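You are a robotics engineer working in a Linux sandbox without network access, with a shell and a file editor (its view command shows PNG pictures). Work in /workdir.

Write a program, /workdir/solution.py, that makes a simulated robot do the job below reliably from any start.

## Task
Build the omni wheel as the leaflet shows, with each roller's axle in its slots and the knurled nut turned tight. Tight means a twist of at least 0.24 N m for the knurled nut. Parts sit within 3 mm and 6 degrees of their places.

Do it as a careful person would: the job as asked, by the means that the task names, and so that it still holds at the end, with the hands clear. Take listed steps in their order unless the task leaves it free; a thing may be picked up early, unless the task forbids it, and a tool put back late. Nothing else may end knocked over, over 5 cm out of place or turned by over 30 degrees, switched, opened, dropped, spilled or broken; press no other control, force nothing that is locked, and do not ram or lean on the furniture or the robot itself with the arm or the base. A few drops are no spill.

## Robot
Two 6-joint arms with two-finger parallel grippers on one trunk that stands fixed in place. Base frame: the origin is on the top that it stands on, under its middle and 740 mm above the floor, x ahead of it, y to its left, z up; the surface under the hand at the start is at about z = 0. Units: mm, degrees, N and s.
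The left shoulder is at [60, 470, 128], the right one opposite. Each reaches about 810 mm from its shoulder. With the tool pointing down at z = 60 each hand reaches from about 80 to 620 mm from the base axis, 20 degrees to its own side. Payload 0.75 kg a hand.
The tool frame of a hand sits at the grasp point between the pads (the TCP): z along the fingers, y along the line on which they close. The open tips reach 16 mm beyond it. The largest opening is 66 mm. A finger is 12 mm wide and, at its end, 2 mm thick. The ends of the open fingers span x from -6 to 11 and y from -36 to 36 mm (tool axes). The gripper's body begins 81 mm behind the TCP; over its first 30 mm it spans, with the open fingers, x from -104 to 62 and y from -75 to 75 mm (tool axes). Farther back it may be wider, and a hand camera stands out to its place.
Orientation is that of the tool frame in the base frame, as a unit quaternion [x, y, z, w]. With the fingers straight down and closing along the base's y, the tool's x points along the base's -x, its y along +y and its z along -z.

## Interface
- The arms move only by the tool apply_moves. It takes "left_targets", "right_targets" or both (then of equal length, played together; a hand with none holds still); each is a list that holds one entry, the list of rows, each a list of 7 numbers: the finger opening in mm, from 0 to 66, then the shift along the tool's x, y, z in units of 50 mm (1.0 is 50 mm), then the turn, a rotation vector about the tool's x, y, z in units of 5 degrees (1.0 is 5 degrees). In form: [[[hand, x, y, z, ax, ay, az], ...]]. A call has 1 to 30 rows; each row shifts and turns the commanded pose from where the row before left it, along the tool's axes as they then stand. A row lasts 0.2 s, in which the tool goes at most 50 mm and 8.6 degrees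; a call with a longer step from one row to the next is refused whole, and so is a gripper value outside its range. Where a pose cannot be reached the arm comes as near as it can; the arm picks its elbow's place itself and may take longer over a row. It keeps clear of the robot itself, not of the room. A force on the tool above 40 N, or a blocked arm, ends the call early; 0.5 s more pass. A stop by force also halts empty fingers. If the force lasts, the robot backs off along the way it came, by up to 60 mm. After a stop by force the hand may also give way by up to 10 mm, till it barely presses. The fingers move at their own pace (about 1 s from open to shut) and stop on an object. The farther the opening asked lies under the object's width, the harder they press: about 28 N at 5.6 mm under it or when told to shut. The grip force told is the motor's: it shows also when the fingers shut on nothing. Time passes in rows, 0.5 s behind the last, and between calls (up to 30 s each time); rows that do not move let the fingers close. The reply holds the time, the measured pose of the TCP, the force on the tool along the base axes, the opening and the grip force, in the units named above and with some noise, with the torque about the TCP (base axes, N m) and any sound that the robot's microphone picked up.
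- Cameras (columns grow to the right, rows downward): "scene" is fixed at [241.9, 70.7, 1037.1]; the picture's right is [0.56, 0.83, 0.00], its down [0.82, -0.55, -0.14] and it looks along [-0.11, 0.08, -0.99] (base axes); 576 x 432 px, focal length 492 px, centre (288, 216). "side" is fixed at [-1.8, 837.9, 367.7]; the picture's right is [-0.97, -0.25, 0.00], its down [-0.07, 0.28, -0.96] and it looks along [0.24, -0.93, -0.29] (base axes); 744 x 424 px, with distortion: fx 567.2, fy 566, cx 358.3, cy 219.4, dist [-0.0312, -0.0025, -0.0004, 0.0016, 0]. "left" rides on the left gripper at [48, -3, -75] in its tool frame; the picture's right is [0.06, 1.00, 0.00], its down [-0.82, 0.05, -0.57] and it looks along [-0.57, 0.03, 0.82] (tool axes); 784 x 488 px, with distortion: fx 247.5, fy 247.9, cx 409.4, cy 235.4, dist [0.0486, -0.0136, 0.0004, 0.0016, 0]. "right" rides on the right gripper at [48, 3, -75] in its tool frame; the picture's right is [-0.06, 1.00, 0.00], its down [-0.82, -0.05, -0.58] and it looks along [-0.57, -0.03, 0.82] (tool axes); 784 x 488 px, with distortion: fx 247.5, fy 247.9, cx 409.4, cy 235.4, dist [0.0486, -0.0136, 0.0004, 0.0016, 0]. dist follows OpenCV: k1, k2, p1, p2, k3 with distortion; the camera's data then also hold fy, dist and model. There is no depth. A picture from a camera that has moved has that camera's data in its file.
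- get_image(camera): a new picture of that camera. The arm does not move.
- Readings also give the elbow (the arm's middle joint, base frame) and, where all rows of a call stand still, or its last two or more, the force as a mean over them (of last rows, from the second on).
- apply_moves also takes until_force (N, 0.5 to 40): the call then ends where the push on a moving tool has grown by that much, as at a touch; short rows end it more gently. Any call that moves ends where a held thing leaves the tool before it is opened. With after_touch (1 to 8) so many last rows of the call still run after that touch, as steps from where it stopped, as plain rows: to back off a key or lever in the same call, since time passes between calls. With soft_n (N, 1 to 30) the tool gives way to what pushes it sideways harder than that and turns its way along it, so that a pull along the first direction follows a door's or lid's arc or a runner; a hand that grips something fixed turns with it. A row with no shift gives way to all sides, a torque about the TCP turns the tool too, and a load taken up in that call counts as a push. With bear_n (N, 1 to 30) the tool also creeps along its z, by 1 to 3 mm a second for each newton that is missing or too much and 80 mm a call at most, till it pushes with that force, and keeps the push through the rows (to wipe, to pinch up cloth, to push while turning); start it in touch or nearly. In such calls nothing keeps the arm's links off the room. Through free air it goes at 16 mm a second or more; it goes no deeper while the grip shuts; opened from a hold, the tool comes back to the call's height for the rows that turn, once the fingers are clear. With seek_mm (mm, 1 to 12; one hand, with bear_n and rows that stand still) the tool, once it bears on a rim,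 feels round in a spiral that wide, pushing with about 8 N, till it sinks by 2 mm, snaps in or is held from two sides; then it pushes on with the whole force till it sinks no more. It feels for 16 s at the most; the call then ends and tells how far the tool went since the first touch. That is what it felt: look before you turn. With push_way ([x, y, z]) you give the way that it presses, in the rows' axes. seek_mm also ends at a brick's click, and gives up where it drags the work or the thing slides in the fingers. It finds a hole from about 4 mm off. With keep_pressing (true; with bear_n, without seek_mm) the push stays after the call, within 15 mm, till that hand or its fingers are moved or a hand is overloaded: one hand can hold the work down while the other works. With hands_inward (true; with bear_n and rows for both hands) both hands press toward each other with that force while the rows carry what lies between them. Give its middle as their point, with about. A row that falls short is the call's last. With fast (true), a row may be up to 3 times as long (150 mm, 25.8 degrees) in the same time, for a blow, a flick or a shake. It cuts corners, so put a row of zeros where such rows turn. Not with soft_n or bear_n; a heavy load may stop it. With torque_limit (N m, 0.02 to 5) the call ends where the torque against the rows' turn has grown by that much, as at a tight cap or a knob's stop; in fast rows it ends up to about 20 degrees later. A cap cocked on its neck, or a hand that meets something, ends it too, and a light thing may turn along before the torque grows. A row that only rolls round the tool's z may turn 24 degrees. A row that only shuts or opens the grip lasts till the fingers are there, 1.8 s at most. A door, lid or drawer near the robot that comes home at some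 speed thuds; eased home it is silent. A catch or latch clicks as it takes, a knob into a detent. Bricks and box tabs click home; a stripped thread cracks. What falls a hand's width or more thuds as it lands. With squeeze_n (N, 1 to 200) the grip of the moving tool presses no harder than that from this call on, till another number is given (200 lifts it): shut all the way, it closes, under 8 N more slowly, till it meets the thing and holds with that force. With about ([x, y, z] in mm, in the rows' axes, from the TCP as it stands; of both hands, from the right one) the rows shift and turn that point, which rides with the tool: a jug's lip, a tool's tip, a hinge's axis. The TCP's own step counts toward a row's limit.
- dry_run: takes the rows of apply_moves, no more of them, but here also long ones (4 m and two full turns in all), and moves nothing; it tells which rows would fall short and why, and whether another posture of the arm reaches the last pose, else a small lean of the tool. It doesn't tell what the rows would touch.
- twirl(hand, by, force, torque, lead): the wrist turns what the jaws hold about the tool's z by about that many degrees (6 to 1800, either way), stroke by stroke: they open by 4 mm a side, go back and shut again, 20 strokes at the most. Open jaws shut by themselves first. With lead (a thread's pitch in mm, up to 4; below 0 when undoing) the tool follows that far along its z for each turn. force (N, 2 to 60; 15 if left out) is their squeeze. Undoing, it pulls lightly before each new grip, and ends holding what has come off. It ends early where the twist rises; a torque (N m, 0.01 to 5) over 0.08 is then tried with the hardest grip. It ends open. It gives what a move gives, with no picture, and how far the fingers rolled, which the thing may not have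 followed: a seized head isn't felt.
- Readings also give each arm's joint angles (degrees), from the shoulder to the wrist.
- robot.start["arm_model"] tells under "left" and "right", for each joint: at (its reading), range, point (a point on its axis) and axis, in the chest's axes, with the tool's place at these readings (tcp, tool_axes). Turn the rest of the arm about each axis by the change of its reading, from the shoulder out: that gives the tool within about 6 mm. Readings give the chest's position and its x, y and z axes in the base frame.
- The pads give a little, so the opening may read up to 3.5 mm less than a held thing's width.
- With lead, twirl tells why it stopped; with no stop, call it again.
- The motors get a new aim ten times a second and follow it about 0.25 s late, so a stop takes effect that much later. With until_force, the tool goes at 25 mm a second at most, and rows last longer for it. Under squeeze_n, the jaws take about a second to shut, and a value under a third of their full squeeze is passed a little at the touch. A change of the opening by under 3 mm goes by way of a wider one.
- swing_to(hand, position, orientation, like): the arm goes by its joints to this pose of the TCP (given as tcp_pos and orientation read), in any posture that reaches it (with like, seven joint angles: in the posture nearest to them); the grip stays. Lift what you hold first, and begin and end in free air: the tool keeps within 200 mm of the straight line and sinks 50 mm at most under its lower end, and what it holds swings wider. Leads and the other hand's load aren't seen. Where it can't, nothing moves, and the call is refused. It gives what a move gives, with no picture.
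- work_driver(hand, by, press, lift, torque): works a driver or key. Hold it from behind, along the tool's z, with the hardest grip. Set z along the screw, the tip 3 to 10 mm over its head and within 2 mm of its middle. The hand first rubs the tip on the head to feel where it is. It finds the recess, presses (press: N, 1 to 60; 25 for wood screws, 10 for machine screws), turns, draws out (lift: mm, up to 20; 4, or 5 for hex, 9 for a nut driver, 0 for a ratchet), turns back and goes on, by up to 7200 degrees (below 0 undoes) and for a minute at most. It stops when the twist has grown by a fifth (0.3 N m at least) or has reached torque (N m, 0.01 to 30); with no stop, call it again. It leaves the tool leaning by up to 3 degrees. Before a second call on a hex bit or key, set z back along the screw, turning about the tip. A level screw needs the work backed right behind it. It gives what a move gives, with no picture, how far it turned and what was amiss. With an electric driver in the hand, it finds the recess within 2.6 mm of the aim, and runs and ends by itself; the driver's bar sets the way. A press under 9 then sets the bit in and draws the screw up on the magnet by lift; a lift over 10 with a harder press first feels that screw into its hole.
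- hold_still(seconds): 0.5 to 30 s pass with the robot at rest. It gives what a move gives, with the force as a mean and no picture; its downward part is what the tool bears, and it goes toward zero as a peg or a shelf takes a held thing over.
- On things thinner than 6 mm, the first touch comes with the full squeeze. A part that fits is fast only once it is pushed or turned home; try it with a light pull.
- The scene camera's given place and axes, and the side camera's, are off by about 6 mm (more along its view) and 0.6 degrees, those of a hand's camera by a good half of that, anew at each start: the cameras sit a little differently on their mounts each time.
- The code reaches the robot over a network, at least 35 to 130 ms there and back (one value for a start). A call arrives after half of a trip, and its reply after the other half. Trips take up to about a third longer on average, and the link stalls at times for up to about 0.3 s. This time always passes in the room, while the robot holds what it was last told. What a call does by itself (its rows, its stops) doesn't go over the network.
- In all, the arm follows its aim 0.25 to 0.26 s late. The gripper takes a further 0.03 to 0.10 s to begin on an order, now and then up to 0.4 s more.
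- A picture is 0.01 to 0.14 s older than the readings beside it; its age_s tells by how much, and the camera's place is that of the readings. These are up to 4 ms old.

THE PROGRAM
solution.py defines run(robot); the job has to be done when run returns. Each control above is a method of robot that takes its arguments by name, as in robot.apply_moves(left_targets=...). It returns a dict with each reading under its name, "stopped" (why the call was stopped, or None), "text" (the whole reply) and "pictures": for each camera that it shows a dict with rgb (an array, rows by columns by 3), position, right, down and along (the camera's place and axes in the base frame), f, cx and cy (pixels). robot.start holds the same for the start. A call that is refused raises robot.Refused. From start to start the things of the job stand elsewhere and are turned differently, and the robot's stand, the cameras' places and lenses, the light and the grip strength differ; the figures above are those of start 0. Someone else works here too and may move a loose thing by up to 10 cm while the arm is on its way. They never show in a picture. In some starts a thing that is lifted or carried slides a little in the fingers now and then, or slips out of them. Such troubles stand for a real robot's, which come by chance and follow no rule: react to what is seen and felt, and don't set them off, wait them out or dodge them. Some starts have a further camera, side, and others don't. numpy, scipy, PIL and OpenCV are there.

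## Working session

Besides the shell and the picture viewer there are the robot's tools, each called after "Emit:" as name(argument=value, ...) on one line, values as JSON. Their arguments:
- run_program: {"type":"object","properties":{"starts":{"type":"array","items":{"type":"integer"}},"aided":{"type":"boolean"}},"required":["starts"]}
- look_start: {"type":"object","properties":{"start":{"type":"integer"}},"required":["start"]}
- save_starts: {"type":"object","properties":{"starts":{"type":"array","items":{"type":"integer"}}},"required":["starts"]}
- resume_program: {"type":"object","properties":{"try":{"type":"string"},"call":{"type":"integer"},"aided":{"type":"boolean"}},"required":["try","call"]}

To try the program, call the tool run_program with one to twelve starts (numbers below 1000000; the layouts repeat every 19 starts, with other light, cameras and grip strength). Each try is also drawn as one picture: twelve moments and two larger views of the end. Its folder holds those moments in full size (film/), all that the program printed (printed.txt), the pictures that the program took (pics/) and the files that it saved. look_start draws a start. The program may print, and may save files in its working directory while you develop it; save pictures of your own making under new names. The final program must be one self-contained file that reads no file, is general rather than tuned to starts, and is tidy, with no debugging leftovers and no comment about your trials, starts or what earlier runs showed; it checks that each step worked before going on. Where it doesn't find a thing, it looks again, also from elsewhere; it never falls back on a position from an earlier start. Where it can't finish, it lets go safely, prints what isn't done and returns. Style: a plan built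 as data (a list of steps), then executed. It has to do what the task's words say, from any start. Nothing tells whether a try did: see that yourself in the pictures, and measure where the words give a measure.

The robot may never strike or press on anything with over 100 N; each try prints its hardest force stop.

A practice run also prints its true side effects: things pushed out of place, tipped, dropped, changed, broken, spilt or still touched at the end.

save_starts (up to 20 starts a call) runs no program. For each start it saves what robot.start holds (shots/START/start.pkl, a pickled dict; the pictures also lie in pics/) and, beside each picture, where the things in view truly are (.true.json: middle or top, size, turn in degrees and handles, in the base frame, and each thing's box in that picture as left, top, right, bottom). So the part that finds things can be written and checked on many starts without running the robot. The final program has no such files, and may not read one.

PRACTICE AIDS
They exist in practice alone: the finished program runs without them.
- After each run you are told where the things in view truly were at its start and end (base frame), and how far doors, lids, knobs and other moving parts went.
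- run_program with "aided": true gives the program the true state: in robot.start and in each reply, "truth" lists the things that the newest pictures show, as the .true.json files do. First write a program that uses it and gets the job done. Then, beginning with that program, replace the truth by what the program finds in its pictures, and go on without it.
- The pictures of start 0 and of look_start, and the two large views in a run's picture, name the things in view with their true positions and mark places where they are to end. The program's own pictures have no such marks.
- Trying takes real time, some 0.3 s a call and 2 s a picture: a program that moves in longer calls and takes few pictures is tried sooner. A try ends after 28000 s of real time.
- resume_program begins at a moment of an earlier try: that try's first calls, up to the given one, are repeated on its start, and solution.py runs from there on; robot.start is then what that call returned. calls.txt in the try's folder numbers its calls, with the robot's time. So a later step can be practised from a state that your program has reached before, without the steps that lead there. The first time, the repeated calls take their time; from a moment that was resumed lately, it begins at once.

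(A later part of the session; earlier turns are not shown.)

View /workdir/v/sides.png

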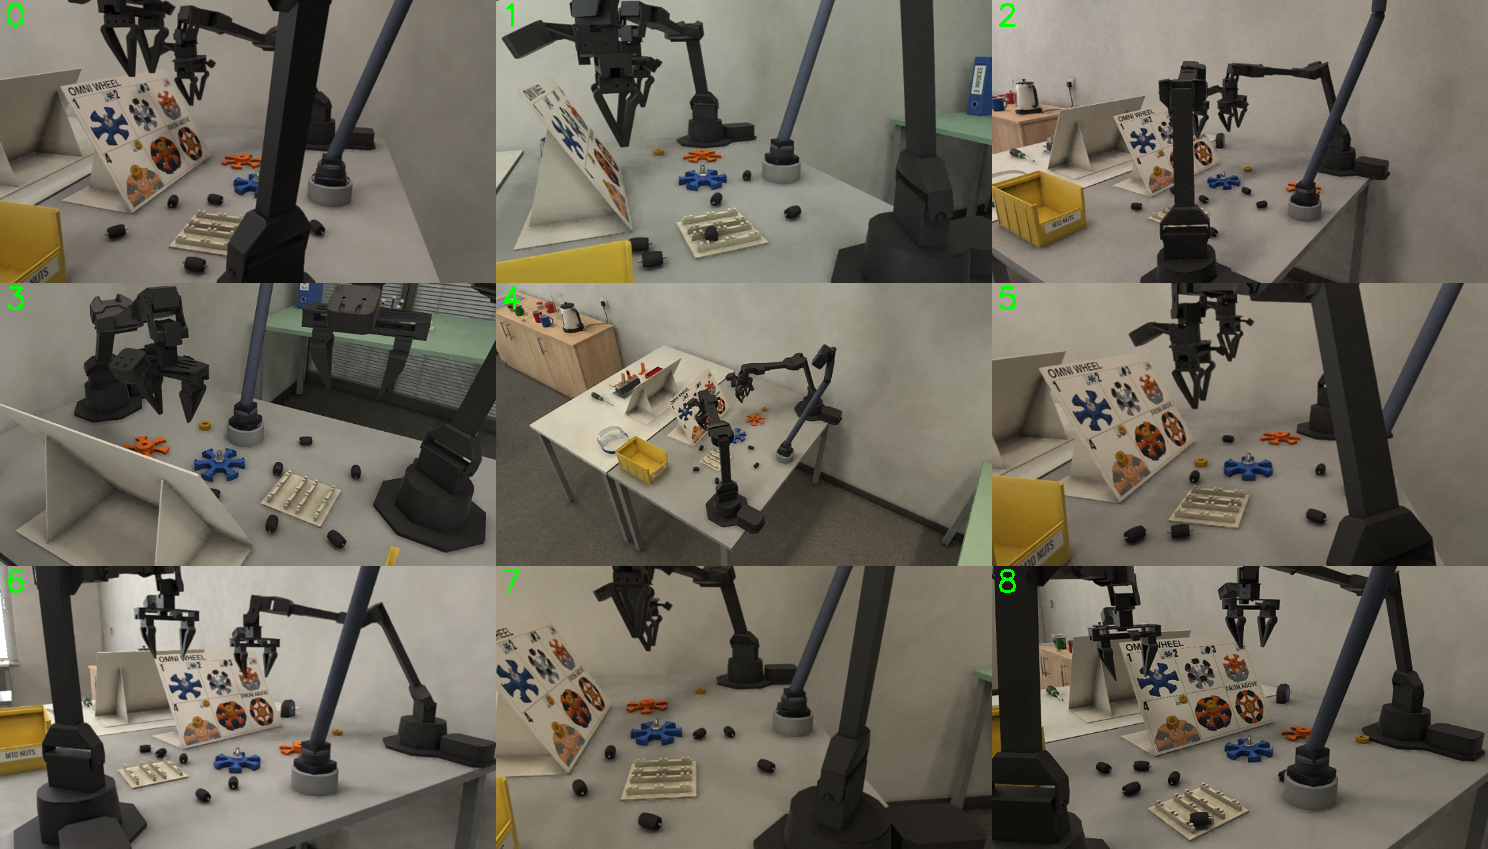

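```bash
cd /workdir; mkdir -p dev; cat > dev/base.py <<'EOF'
import numpy as np, cv2, time, pickle, math
from scipy.spatial.transform import Rotation as Rot
np.set_printoptions(precision=2, suppress=True, linewidth=170)
DOWN = np.diag([-1.0, 1.0, -1.0])
def rz(d): return Rot.from_euler('z', d, degrees=True).as_matrix()
def ry(d): return Rot.from_euler('y', d, degrees=True).as_matrix()
def rx(d): return Rot.from_euler('x', d, degrees=True).as_matrix()
def rv(R): return np.degrees(Rot.from_matrix(R).as_rotvec())
class Arm:
    def __init__(s, robot, side):
        s.robot, s.side = robot, side
        s.take(robot.start)
        s.cp, s.cR = s.p.copy(), s.R.copy()
        s.grip = float(robot.start[side+'_opening'])
        s.grip = min(66., s.grip)
    def take(s, r):
        s.r = r
        s.p = np.array(r[s.side+'_tcp_pos'], float)
        s.R = Rot.from_quat(r[s.side+'_orientation']).as_matrix()
        s.q = np.array(r[s.side+'_joint angles']); s.F = np.array(r[s.side+'_ft_force']); s.T=np.array(r[s.side+'_ft_torque'])
        s.opening = r[s.side+'_opening']
    def rows(s, p, R, step=40., turn=8., n=None):
        p = np.array(p, float)
        w = Rot.from_matrix(s.cR.T @ R).as_rotvec()
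        n = n or max(1, int(np.ceil(np.linalg.norm(p - s.cp)/step)), int(np.ceil(np.degrees(np.linalg.norm(w))/turn)))
        out = []
        for i in range(n):
            Ri = s.cR @ Rot.from_rotvec(w*i/n).as_matrix()
            out.append([s.grip, *(Ri.T @ (p - s.cp)/n/50), *(np.degrees(w)/n/5)])
        s.cp, s.cR = p, R
        return [[float(v) for v in r] for r in out]
    def send(s, rows, **kw):
        for i in range(0, len(rows), 30):
            s.take(s.robot.apply_moves(**{s.side+'_targets': [rows[i:i+30]]}, **kw))
            if s.r['stopped']: print('STOPPED', s.r['stopped']); break
        return s.r
    def go(s, p, R=None, step=40., turn=8., still=0, **kw):
        rows = s.rows(p, s.cR if R is None else R, step, turn) + [[s.grip,0,0,0,0,0,0]]*still
        return s.send(rows, **kw)
    def show(s, tag=''):
        print(tag, s.side, 't', s.r['t'], 'cmd', s.cp, 'err', s.p - s.cp, 'rot', rv(s.R @ s.cR.T), 'F', s.F, 'q', s.q, 'open', s.opening)
LOG = []
def snap(robot, cam, tag=''):
    r = robot.get_image(camera=cam)
    LOG.append((tag, cam, r))
    return r
def dump(name='log.pkl'):
    pickle.dump(LOG, open(name, 'wb'))
EOF
cat dev/base.py > solution.py; cat >> solution.py <<'EOF'
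def run(robot):
    L, Rr = Arm(robot,'left'), Arm(robot,'right')
    r = Rr.go([250,-250,200], DOWN); Rr.show()
    print(r['text']); print(r.keys(), r['pictures'].keys())
    L.go([260,-20,230], DOWN @ ry(-25)); L.show(); snap(robot,'left','leaf')
    L.go([330,80,170], DOWN @ ry(-20)); L.show(); snap(robot,'left','leaf')
    L.go([330,-80,170], DOWN @ ry(-20)); L.show(); snap(robot,'left','leaf')
    L.go([190,-14,150], rz(-30) @ DOWN); L.show(); snap(robot,'left','hub')
    L.go([173,-14,90], rz(-30) @ DOWN); L.show(); snap(robot,'left','hub')
    L.go([140,10,50], rz(-30) @ DOWN); L.show(); snap(robot,'left','hub')
    L.go([140,10,100], rz(-30) @ DOWN); L.show()
    L.go([246,99,100], rz(-12) @ DOWN); L.show(); snap(robot,'left','roller')
    L.go([246,99,50], rz(-12) @ DOWN); L.show(); snap(robot,'left','roller')
    L.go([246,199,200], rz(-12) @ DOWN); L.show()
    Rr.go([257,-190,60], DOWN); Rr.show(); snap(robot,'right','upper')
    Rr.go([184,-312,50], DOWN); Rr.show(); snap(robot,'right','nut')
    dump()
EOF
```

```text
(no output)
```

Emit:
run_program(starts=[0], aided=true)

```text
start 0: the program ran to its end; ended at 19 s after 23 calls; force stops 0; side effects: none; picture: runs/002_start0/film.png
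truly, at the start (base frame, mm): lower hub middle [173.0, -14.0, 23.0], turned 20.0 degrees; roller middle [246.0, 99.0, 12.0], turned 168.0 degrees; roller middle [333.0, 134.0, 12.0], turned -76.0 degrees; roller middle [58.0, 248.0, 12.0], turned -45.0 degrees; roller middle [200.0, 345.0, 12.0], turned 179.0 degrees; roller middle [18.0, 170.0, 12.0], turned 122.0 degrees; roller middle [381.0, 285.0, 12.0], turned -131.0 degrees; upper hub middle [257.0, -190.0, 10.0], turned -1.0 degrees; knurled nut middle [184.0, -312.0, 8.0], turned 109.0 degrees; leaflet middle [477.0, -19.0, 133.0], turned -95.0 degrees; roller holder middle [205.0, 230.0, 10.0], turned -90.0 degrees; parts bin middle [490.0, 500.0, 63.0], turned -90.0 degrees
truly, at the end (base frame, mm): lower hub middle [173.0, -14.0, 23.0], turned 20.0 degrees; roller middle [246.0, 99.0, 12.0], turned 168.0 degrees; roller middle [333.0, 134.0, 12.0], turned -76.0 degrees; roller middle [58.0, 248.0, 12.0], turned -45.0 degrees; roller middle [200.0, 345.0, 12.0], turned 179.0 degrees; roller middle [18.0, 170.0, 12.0], turned 122.0 degrees; roller middle [381.0, 285.0, 12.0], turned -131.0 degrees; upper hub middle [257.0, -190.0, 10.0], turned -1.0 degrees; knurled nut middle [184.0, -312.0, 8.0], turned 109.0 degrees; roller holder middle [205.0, 230.0, 10.0], turned -90.0 degrees; leaflet middle [477.0, -19.0, 133.0], turned -95.0 degrees; tape measure middle [540.0, -440.0, 33.0], turned -65.0 degrees; parts bin middle [490.0, 500.0, 63.0], turned -90.0 degrees
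, 0.1, 83.8, 49.0]
right_elbow: [58.1, -472.0, 433.9]
right joints allow a turn about the tool's z of: [120.0, -220.0]
chest position: [0.1, -0.1, 128.0]
chest axes: [[1.0, 0.0, 0.0], [0.0, 1.0, 0.0], [0.0, 0.0, 1.0]]
dict_keys(['stopped', 'text', 't', 'left_tcp_pos', 'left_orientation', 'left_ft_force', 'left_ft_torque', 'left_opening', 'left_grasp_force', 'left_joint angles', 'left_elbow', 'right_tcp_pos', 'right_orientation', 'right_ft_force', 'right_ft_torque', 'right_opening', 'right_grasp_force', 'right_joint angles', 'right_elbow', "right joints allow a turn about the tool's z of", 'chest position', 'chest axes', 'truth', 'pictures']) dict_keys([])
 left t 4.2 cmd [260. -20. 230.] err [0.1 3.7 0.4] rot [ 0.41  0.04 -0.26] F [-3.1 14.9 -6.1] q [ 76.6  31.3   0.   47.5 -24.3  94.9  72.8] open 66.0
 left t 5.6 cmd [330.  80. 170.] err [  0.2  -2.3 -12. ] rot [ 1.75  0.42 -0.04] F [  5.1 -11.4   1.4] q [ 63.   18.3   0.   80.9 -18.9  74.   66.7] open 66.0
 left t 7.2 cmd [330. -80. 170.] err [ 1.  28.6  0. ] rot [ 0.34 -0.17  0.06] F [-3.4 10.  -1.8] q [ 68.9  54.    0.   16.2 -19.3 101.8  63.5] open 66.0
 left t 8.9 cmd [190. -14. 150.] err [  4.   26.6 -15.5] rot [ 2.05 -0.31  0.45] F [  3.8 -13.3   1.5] q [74.1 26.1  0.  71.  -0.9 84.8 44.6] open 66.0
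 left t 10.0 cmd [173. -14.  90.] err [ 2.6 28.2 -2.6] rot [ 0.55 -0.62 -0.13] F [ 2.4 -5.7  2.3] q [76.1 25.8  0.  80.7 -0.7 74.  46.1] open 66.0
 left t 11.1 cmd [140.  10.  50.] err [  3.1  31.1 -13.3] rot [ 1.91 -0.39 -0.02] F [  2.2 -11.9  -2.8] q [79.3 24.4  0.  93.5 -0.7 63.9 49.6] open 66.0
 left t 12.1 cmd [140.  10. 100.] err [  1.5  33.2 -18.4] rot [ 2.16 -0.34 -0.13] F [ 1.8 -0.5 -5.4] q [79.5 20.6  0.  90.2 -0.7 71.3 49.7] open 66.0
 left t 13.5 cmd [246.  99. 100.] err [ -0.8  28.  -10.1] rot [ 1.4   0.2  -0.17] F [  4.6 -10.   -0.3] q [ 61.8  11.8   0.  101.8  -0.4  67.8  49.8] open 66.0
 left t 14.5 cmd [246.  99.  50.] err [ 1.1 27.   4.7] rot [-0.41 -0.65  0.07] F [-0.1 -0.9  3.8] q [ 61.6  13.8   0.  106.3  -0.4  59.2  49.8] open 66.0
 left t 16.2 cmd [246. 199. 200.] err [  0.2  28.5 -10.6] rot [1.1  0.58 0.07] F [-0.3 -1.3 -5.3] q [ 52.6  -8.7   0.  107.2  -0.2  82.7  40.7] open 66.0
 right t 17.5 cmd [ 257. -190.   60.] err [2.8 0.8 8.6] rot [ 1.15 -0.57  0.11] F [1.  0.9 3.9] q [ 54.4   4.5   0.  116.5   0.2  57.7  54.2] open 66.0
 right t 19.0 cmd [ 184. -312.   50.] err [2.1 3.7 0.7] rot [0.23 0.   0.11] F [ 3.9  6.2 -1.1] q [ 51.9 -17.7   0.  144.9   0.2  52.7  51.7] open 66.0
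```

```bash
cd /workdir; ls -R runs | head -80; cat runs/002_start0/printed.txt | head -40; cat runs/002_start0/calls.txt | head -8 | cut -c1-400
```

```text
runs:
002_start0

runs/002_start0:
calls.txt
film
film.png
log.pkl
pics
printed.txt
solution.py

runs/002_start0/film:
00_0s.png
01_0s.png
02_6s.png
03_6s.png
04_6s.png
05_11s.png
06_11s.png
07_16s.png
08_16s.png
09_16s.png
10_19s.png
11_19s.png

runs/002_start0/pics:
000_left.json
000_left.png
000_right.json
000_right.png
000_scene.json
000_scene.png
000_side.json
000_side.png
003_left.json
003_left.png
006_left.json
006_left.png
008_left.json
008_left.png
010_left.json
010_left.png
012_left.json
012_left.png
015_left.json
015_left.png
018_left.json
018_left.png
020_left.json
020_left.png
024_right.json
024_right.png
026_right.json
026_right.png
 right t 1.8 cmd [ 250. -250.  200.] err [ 1.2  2.  -1.1] rot [-0.34  0.46  0.11] F [5.1 6.4 2.8] q [ 49.2 -11.8   0.  108.5   0.1  83.8  49. ] open 66.0
t: 1.8
left_tcp_pos: [301.0, 291.2, 321.7]
left_orientation: [0.0, 1.0, 0.003, -0.003]
left_ft_force: [2.1, -1.1, 3.4]
left_ft_torque: [0.07, 0.18, -0.02]
left_opening: 66.0
left_grasp_force: 0.0
left_joint angles: [36.6, -8.4, 0.0, 81.3, 0.0, 107.6, 36.5]
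left_elbow: [72.1, 461.0, 434.0]
right_tcp_pos: [251.2, -248.0, 198.9]
right_orientation: [-0.001, 1.0, -0.003, -0.004]
right_ft_force: [5.1, 6.4, 2.8]
right_ft_torque: [-0.18, 0.09, -0.01]
right_opening: 66.0
right_grasp_force: 0.1
right_joint angles: [49.2, -11.8, 0.0, 108.5, 0.1, 83.8, 49.0]
right_elbow: [58.1, -472.0, 433.9]
right joints allow a turn about the tool's z of: [120.0, -220.0]
chest position: [0.1, -0.1, 128.0]
chest axes: [[1.0, 0.0, 0.0], [0.0, 1.0, 0.0], [0.0, 0.0, 1.0]]
dict_keys(['stopped', 'text', 't', 'left_tcp_pos', 'left_orientation', 'left_ft_force', 'left_ft_torque', 'left_opening', 'left_grasp_force', 'left_joint angles', 'left_elbow', 'right_tcp_pos', 'right_orientation', 'right_ft_force', 'right_ft_torque', 'right_opening', 'right_grasp_force', 'right_joint angles', 'right_elbow', "right joints allow a turn about the tool's z of", 'chest position', 'chest axes', 'truth', 'pictures']) dict_keys([])
 left t 4.2 cmd [260. -20. 230.] err [0.1 3.7 0.4] rot [ 0.41  0.04 -0.26] F [-3.1 14.9 -6.1] q [ 76.6  31.3   0.   47.5 -24.3  94.9  72.8] open 66.0
 left t 5.6 cmd [330.  80. 170.] err [  0.2  -2.3 -12. ] rot [ 1.75  0.42 -0.04] F [  5.1 -11.4   1.4] q [ 63.   18.3   0.   80.9 -18.9  74.   66.7] open 66.0
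 left t 7.2 cmd [330. -80. 170.] err [ 1.  28.6  0. ] rot [ 0.34 -0.17  0.06] F [-3.4 10.  -1.8] q [ 68.9  54.    0.   16.2 -19.3 101.8  63.5] open 66.0
 left t 8.9 cmd [190. -14. 150.] err [  4.   26.6 -15.5] rot [ 2.05 -0.31  0.45] F [  3.8 -13.3   1.5] q [74.1 26.1  0.  71.  -0.9 84.8 44.6] open 66.0
 left t 10.0 cmd [173. -14.  90.] err [ 2.6 28.2 -2.6] rot [ 0.55 -0.62 -0.13] F [ 2.4 -5.7  2.3] q [76.1 25.8  0.  80.7 -0.7 74.  46.1] open 66.0
 left t 11.1 cmd [140.  10.  50.] err [  3.1  31.1 -13.3] rot [ 1.91 -0.39 -0.02] F [  2.2 -11.9  -2.8] q [79.3 24.4  0.  93.5 -0.7 63.9 49.6] open 66.0
 left t 12.1 cmd [140.  10. 100.] err [  1.5  33.2 -18.4] rot [ 2.16 -0.34 -0.13] F [ 1.8 -0.5 -5.4] q [79.5 20.6  0.  90.2 -0.7 71.3 49.7] open 66.0
 left t 13.5 cmd [246.  99. 100.] err [ -0.8  28.  -10.1] rot [ 1.4   0.2  -0.17] F [  4.6 -10.   -0.3] q [ 61.8  11.8   0.  101.8  -0.4  67.8  49.8] open 66.0
 left t 14.5 cmd [246.  99.  50.] err [ 1.1 27.   4.7] rot [-0.41 -0.65  0.07] F [-0.1 -0.9  3.8] q [ 61.6  13.8   0.  106.3  -0.4  59.2  49.8] open 66.0
 left t 16.2 cmd [246. 199. 200.] err [  0.2  28.5 -10.6] rot [1.1  0.58 0.07] F [-0.3 -1.3 -5.3] q [ 52.6  -8.7   0.  107.2  -0.2  82.7  40.7] open 66.0
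 right t 17.5 cmd [ 257. -190.   60.] err [2.8 0.8 8.6] rot [ 1.15 -0.57  0.11] F [1.  0.9 3.9] q [ 54.4   4.5   0.  116.5   0.2  57.7  54.2] open 66.0
 right t 19.0 cmd [ 184. -312.   50.] err [2.1 3.7 0.7] rot [0.23 0.   0.11] F [ 3.9  6.2 -1.1] q [ 51.9 -17.7   0.  144.9   0.2  52.7  51.7] open 66.0
1 1.8 s apply_moves
2 4.2 s apply_moves
3 4.2 s get_image
4 5.6 s apply_moves
5 5.7 s get_image
6 7.2 s apply_moves
7 7.3 s get_image
8 8.9 s apply_moves
```

View /workdir/runs/002_start0/film.png

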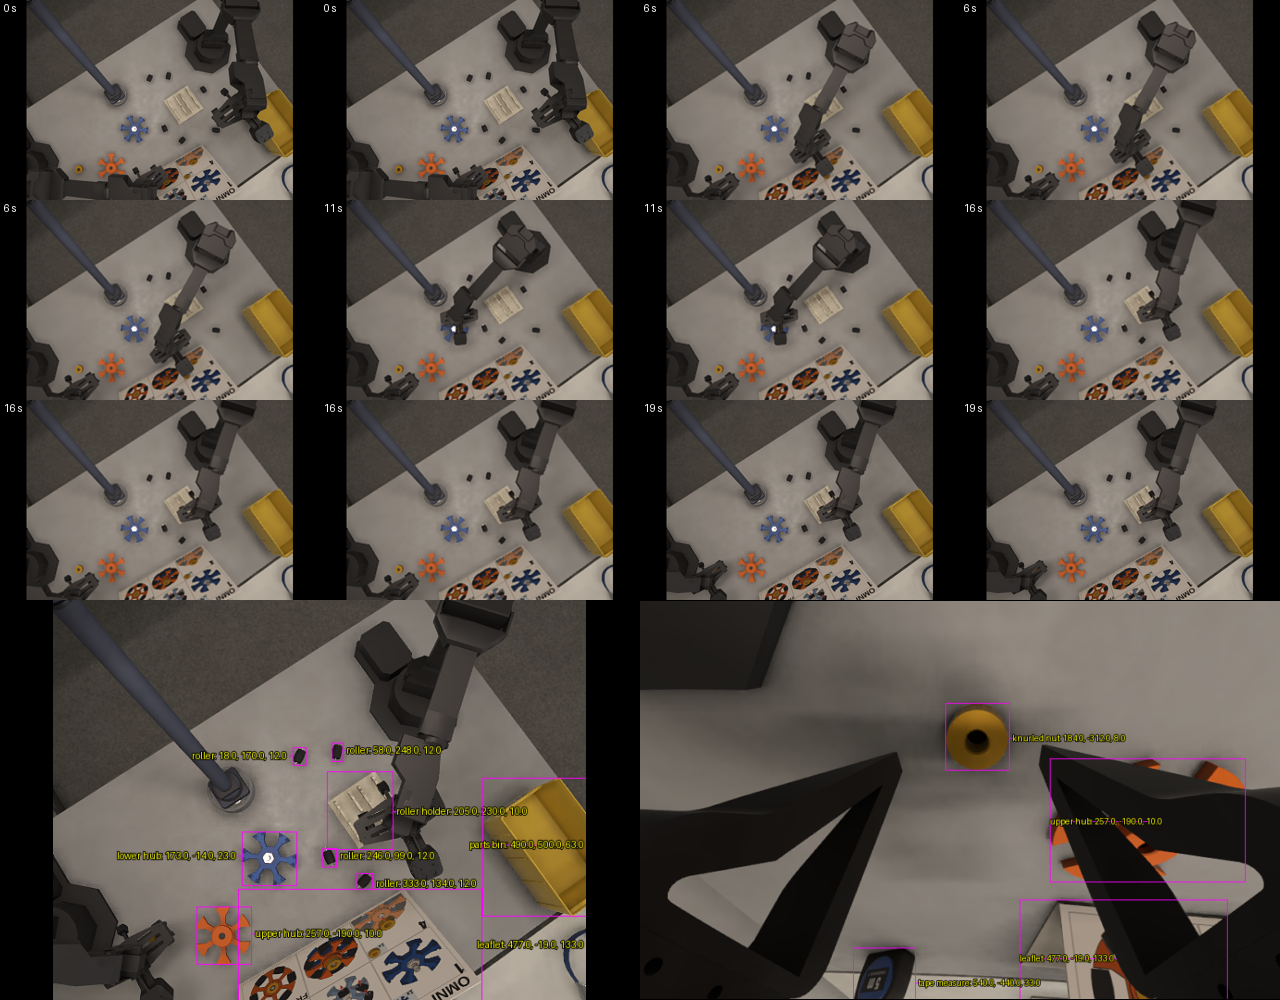

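```bash
cd /workdir; cat > dev/mont.py <<'EOF'
import sys, cv2, numpy as np
# usage: mont.py out cols scale [x0,y0,x1,y1] files...
out, cols, sc = sys.argv[1], int(sys.argv[2]), float(sys.argv[3]); fs = sys.argv[4:]
crop=None; gamma=1
while fs[0][0] in 'cg' and fs[0][1]=='=':
    if fs[0][0]=='c': crop=[int(v) for v in fs[0][2:].split(',')]
    else: gamma=float(fs[0][2:])
    fs=fs[1:]
ims=[]
for f in fs:
    im=cv2.imread(f)
    if crop: im=im[crop[1]:crop[3],crop[0]:crop[2]]
    if gamma!=1: im=(255*(im/255.)**gamma).astype(np.uint8)
    im=cv2.resize(im,None,fx=sc,fy=sc,interpolation=cv2.INTER_CUBIC if sc>1 else cv2.INTER_AREA)
    cv2.putText(im,f.split('/')[-1][:-4],(3,14),0,.5,(0,255,0),1); ims.append(im)
h=max(i.shape[0] for i in ims); w=max(i.shape[1] for i in ims)
ims=[np.pad(i,((0,h-i.shape[0]),(0,w-i.shape[1]),(0,0))) for i in ims]
while len(ims)%cols: ims.append(ims[0]*0)
cv2.imwrite(out,np.vstack([np.hstack(ims[i:i+cols]) for i in range(0,len(ims),cols)]))
EOF
P=runs/002_start0/pics; python3 dev/mont.py v/a.png 2 1 g=0.75 $P/003_left.png $P/006_left.png $P/008_left.png $P/010_left.png
python3 dev/mont.py v/b.png 2 1 g=0.75 $P/012_left.png $P/015_left.png $P/018_left.png $P/020_left.png $P/024_right.png $P/026_right.png
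```

```text
(no output)
```

View /workdir/v/a.png

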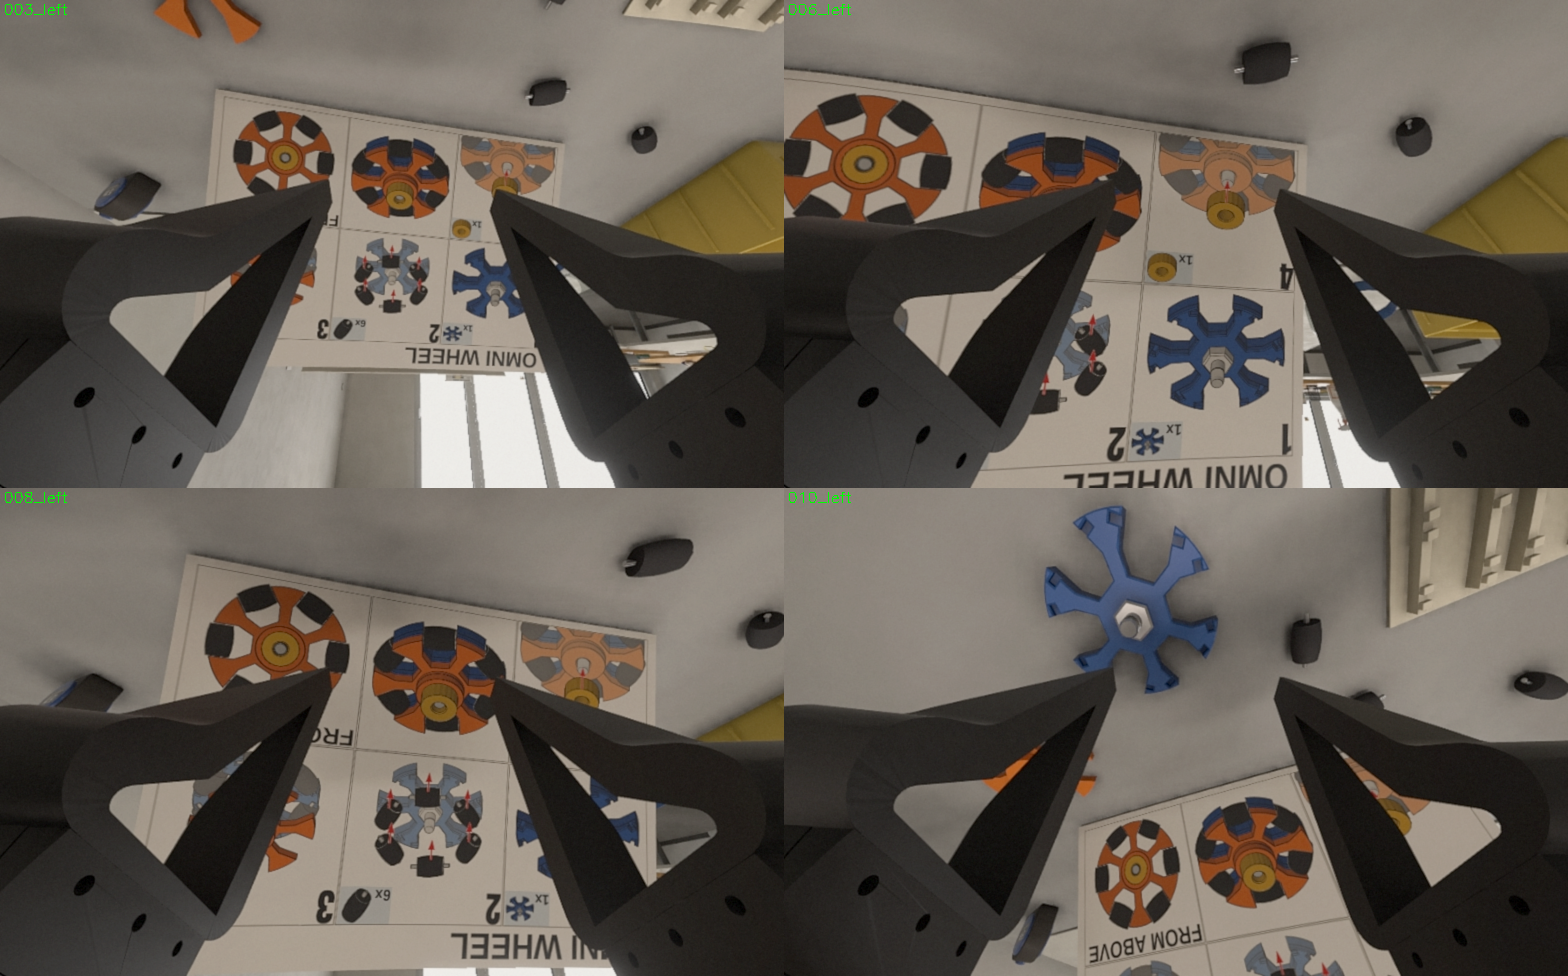

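View /workdir/v/b.png

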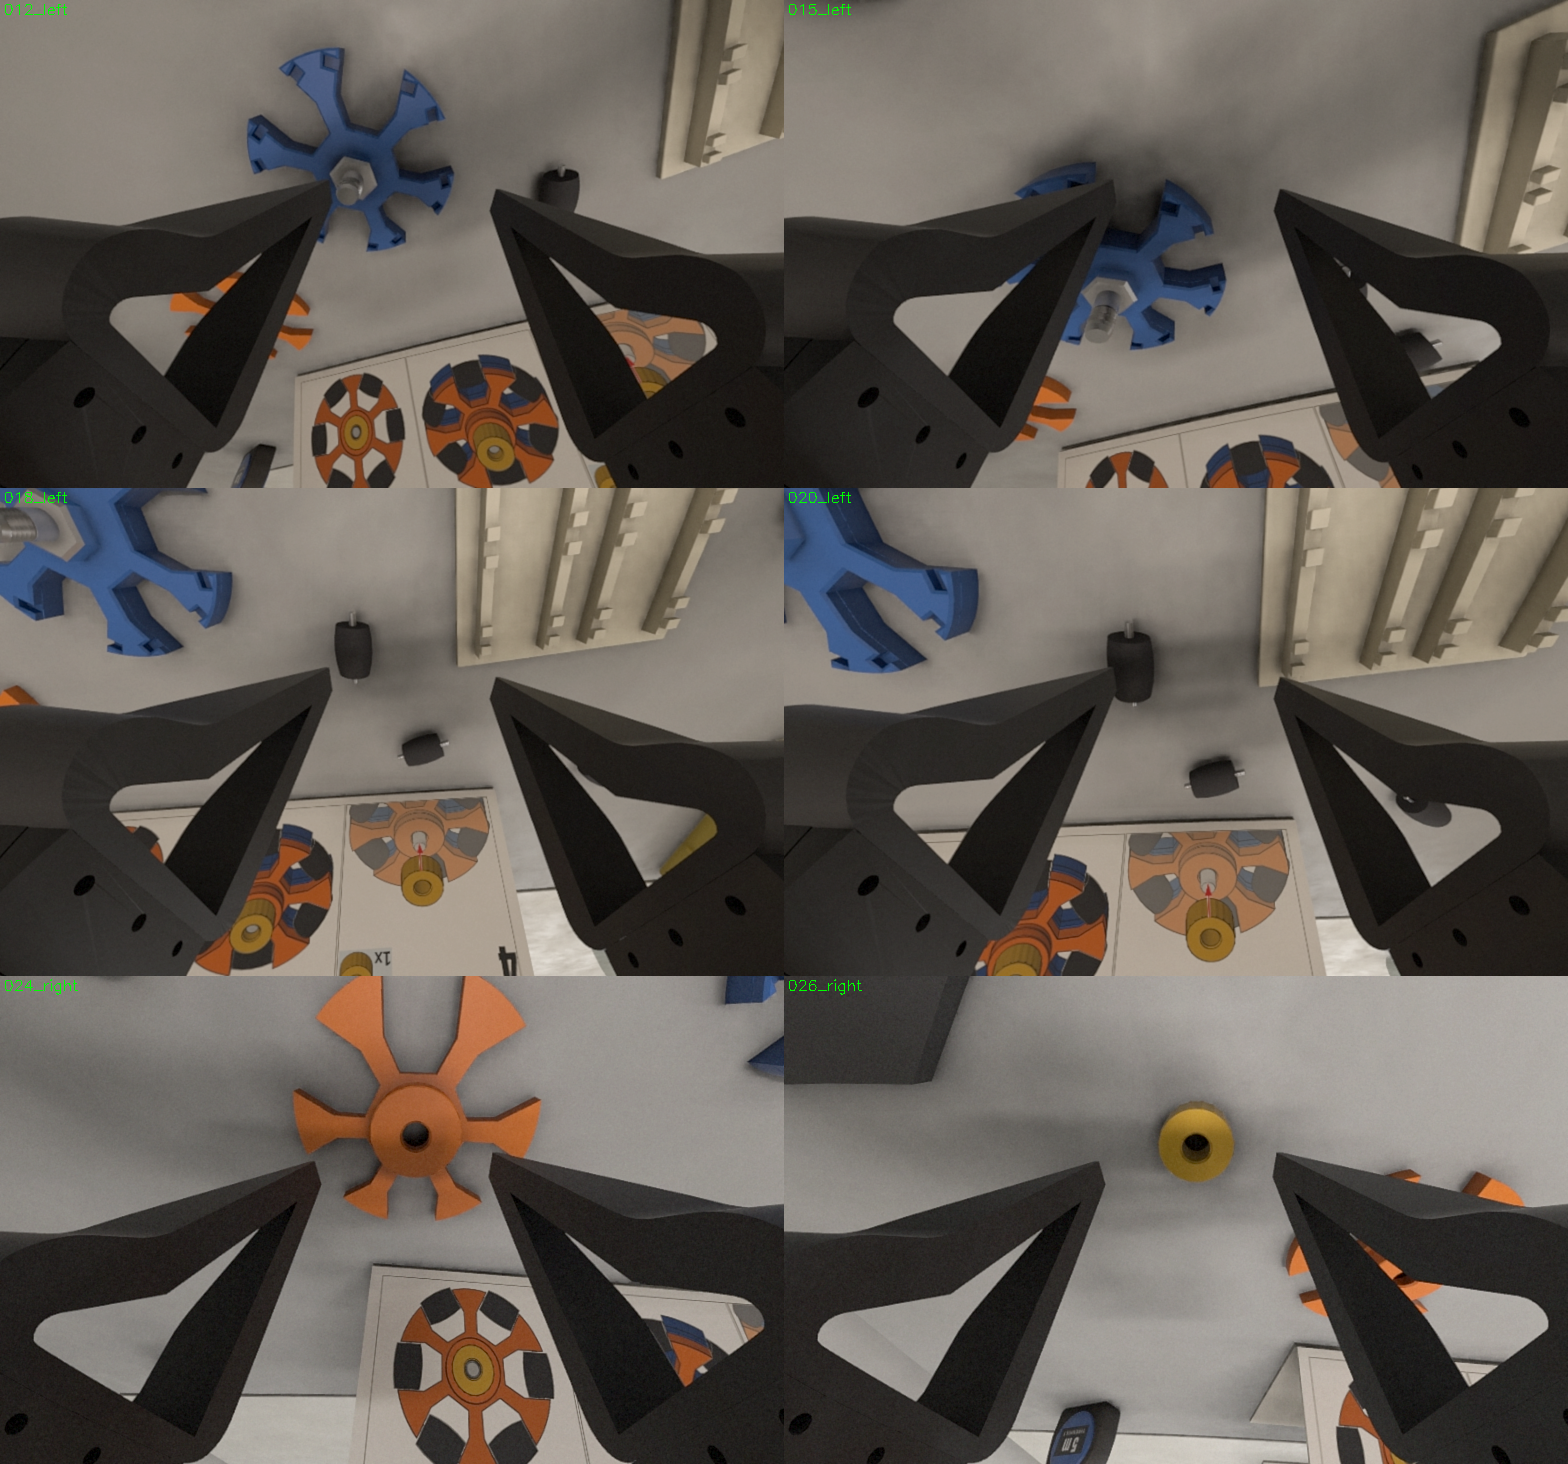

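```bash
cd /workdir; P=runs/002_start0/pics; python3 dev/mont.py v/a.png 1 5 g=0.7 c=0,0,260,200 $P/020_left.png; python3 dev/mont.py v/b.png 1 4.5 g=0.7 c=230,30,470,260 $P/012_left.png
```

```text
(no output)
```

View /workdir/v/a.png

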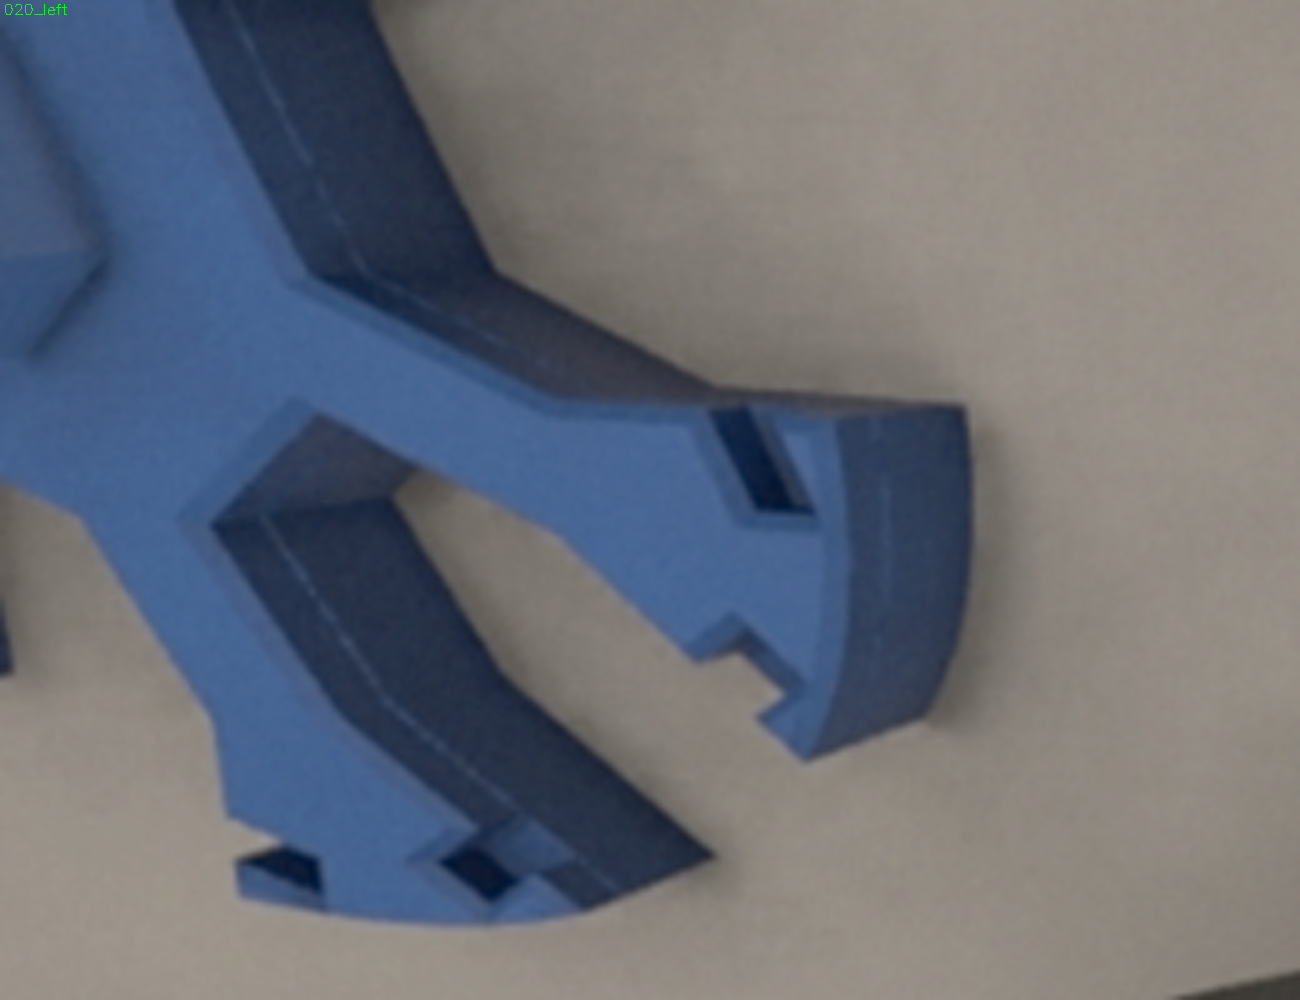

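View /workdir/v/b.png

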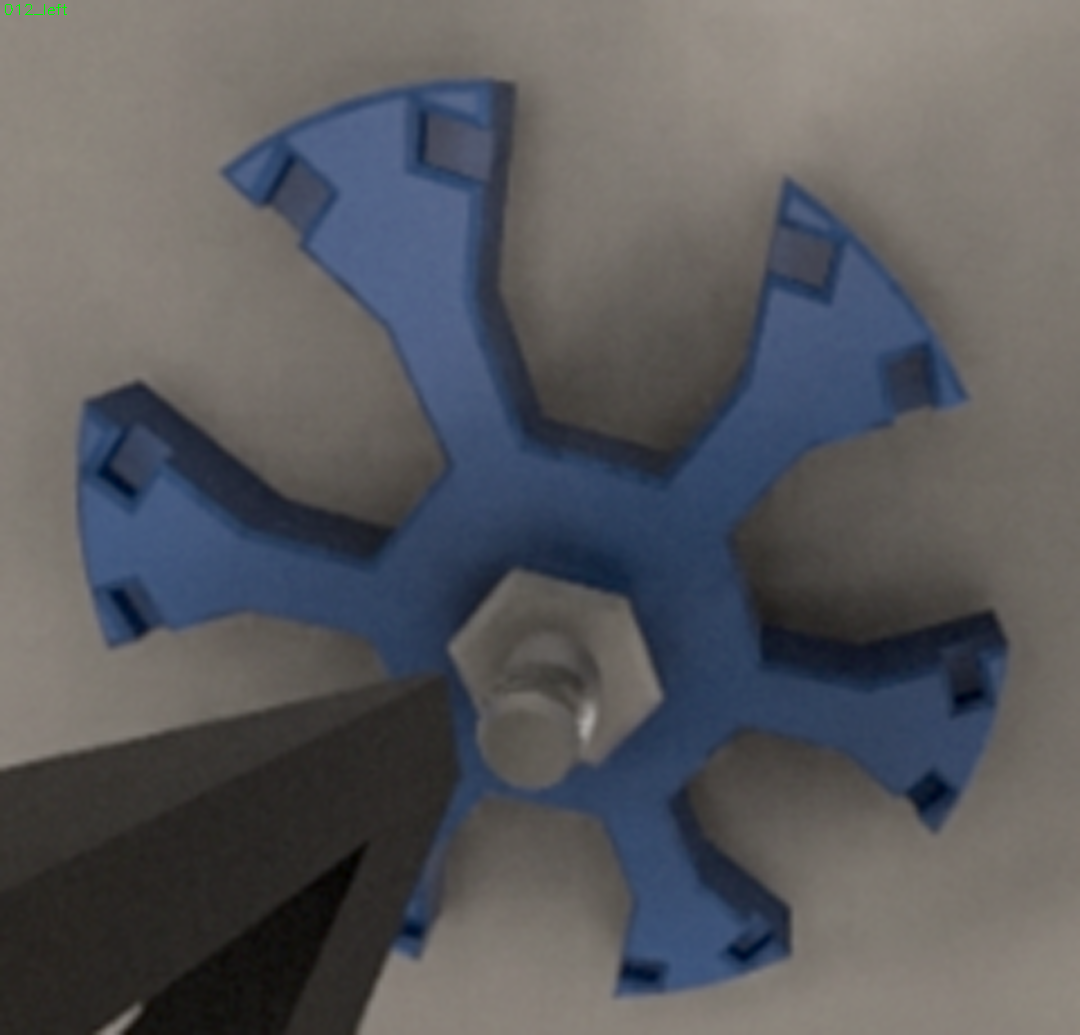

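```bash
cd /workdir; cat >> dev/base.py <<'EOF'
SG = {'left': -1., 'right': 1.}
L1, A1, L2, L3 = math.hypot(60, 300), math.degrees(math.atan2(60, 300)), 300., 199.8
def fk(side, q):
    s = SG[side]
    B = rz(s*q[0]); sh = np.array([60., -s*470, 128.])
    el = sh + B @ ry(q[1]+A1)[:, 2]*L1
    F = B @ ry(q[1]+q[2]); w = el + F[:, 2]*L2
    R = F @ rz(s*q[3]) @ ry(q[4]) @ rz(s*q[5])
    return w + R[:, 2]*L3, R
def ik(side, p, R, q7=0.):
    s = SG[side]
    w = p - R[:, 2]*L3 - np.array([60., -s*470, 128.])
    a = math.degrees(math.atan2(w[1], w[0])); d = np.linalg.norm(w)
    c = np.clip((d*d - L1*L1 - L2*L2)/(2*L1*L2), -1, 1); e = math.acos(c)
    th = math.degrees(math.atan2(math.hypot(w[0], w[1]), w[2]) - math.atan2(L2*math.sin(e), L1 + L2*c))
    q2, q4 = th - A1, math.degrees(e) + A1
    M = (rz(a) @ ry(q2+q4)).T @ R
    q5 = math.degrees(math.atan2(M[1, 2], M[0, 2])); q6 = math.degrees(math.acos(np.clip(M[2, 2], -1, 1)))
    r = s*math.degrees(math.atan2(M[2, 1], -M[2, 0]))
    return np.array([s*a, q2, q4, s*q5, q6, r])
EOF
python3 - <<'EOF'
import sys; sys.path.insert(0,'dev')
from base import *
for tag,cam,r in pickle.load(open('runs/002_start0/log.pkl','rb')):
    q=np.delete(r[cam+'_joint angles'],2); p=np.array(r[cam+'_tcp_pos']); R=Rot.from_quat(r[cam+'_orientation']).as_matrix()
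    P=r['pictures'][cam]; Rc=np.array([P['right'],P['down'],P['along']]).T
    pp,RR=fk(cam,q); print(pp-p, rv(RR@R.T), ik(cam,p,R)-q, R.T@(P['position']-p), rv(R.T@Rc))
print(r.keys()); print(r['truth'])
EOF
cat dev/base.py > solution.py; cat >> solution.py <<'EOF'
def run(robot):
    L, Rr = Arm(robot,'left'), Arm(robot,'right')
    r = Rr.go([250,-250,200], DOWN)
    L.go([230,60,110], rz(-30) @ DOWN)
    q0 = ik('left', L.cp, L.cR); D=[]
    def to(q, **kw):
        L.go(*fk('left', q), **kw); qr = ik('left', L.p, L.R)
        D.append((L.r['t'], q.copy(), qr, L.q, L.F, L.T, L.p, L.cp))
    for j, st in enumerate([.2,.3,.3,.4,.4,.4]):
        for k in list(range(1,9))+list(range(7,-9,-1))+list(range(-7,1)):
            q = q0.copy(); q[j] += k*st; to(q)
    for i in range(4): to(q0, still=5)
    pickle.dump(D, open('fr.pkl','wb'))
EOF
```

```text
Traceback (most recent call last):
  File "<stdin>", line 4, in <module>
KeyError: 'left_joint angles'
```

Emit:
run_program(starts=[0])

```text
start 0: the program ran to its end; ended at 159 s after 198 calls; force stops 0; side effects: none; picture: runs/003_start0/film.png
truly, at the start (base frame, mm): lower hub middle [173.0, -14.0, 23.0], turned 20.0 degrees; roller middle [246.0, 99.0, 12.0], turned 168.0 degrees; roller middle [333.0, 134.0, 12.0], turned -76.0 degrees; roller middle [58.0, 248.0, 12.0], turned -45.0 degrees; roller middle [200.0, 345.0, 12.0], turned 179.0 degrees; roller middle [18.0, 170.0, 12.0], turned 122.0 degrees; roller middle [381.0, 285.0, 12.0], turned -131.0 degrees; upper hub middle [257.0, -190.0, 10.0], turned -1.0 degrees; knurled nut middle [184.0, -312.0, 8.0], turned 109.0 degrees; leaflet middle [477.0, -19.0, 133.0], turned -95.0 degrees; roller holder middle [205.0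, 230.0, 10.0], turned -90.0 degrees; parts bin middle [490.0, 500.0, 63.0], turned -90.0 degrees
truly, at the end (base frame, mm): lower hub middle [173.0, -14.0, 23.0], turned 20.0 degrees; roller middle [246.0, 99.0, 12.0], turned 168.0 degrees; roller middle [333.0, 134.0, 12.0], turned -76.0 degrees; roller middle [58.0, 248.0, 12.0], turned -45.0 degrees; roller middle [200.0, 345.0, 12.0], turned 179.0 degrees; roller middle [18.0, 170.0, 12.0], turned 122.0 degrees; roller middle [381.0, 285.0, 12.0], turned -131.0 degrees; upper hub middle [257.0, -190.0, 10.0], turned -1.0 degrees; knurled nut middle [184.0, -312.0, 8.0], turned 109.0 degrees; roller holder middle [205.0, 230.0, 10.0], turned -90.0 degrees; leaflet middle [477.0, -19.0, 133.0], turned -95.0 degrees; tape measure middle [540.0, -440.0, 33.0], turned -65.0 degrees
```

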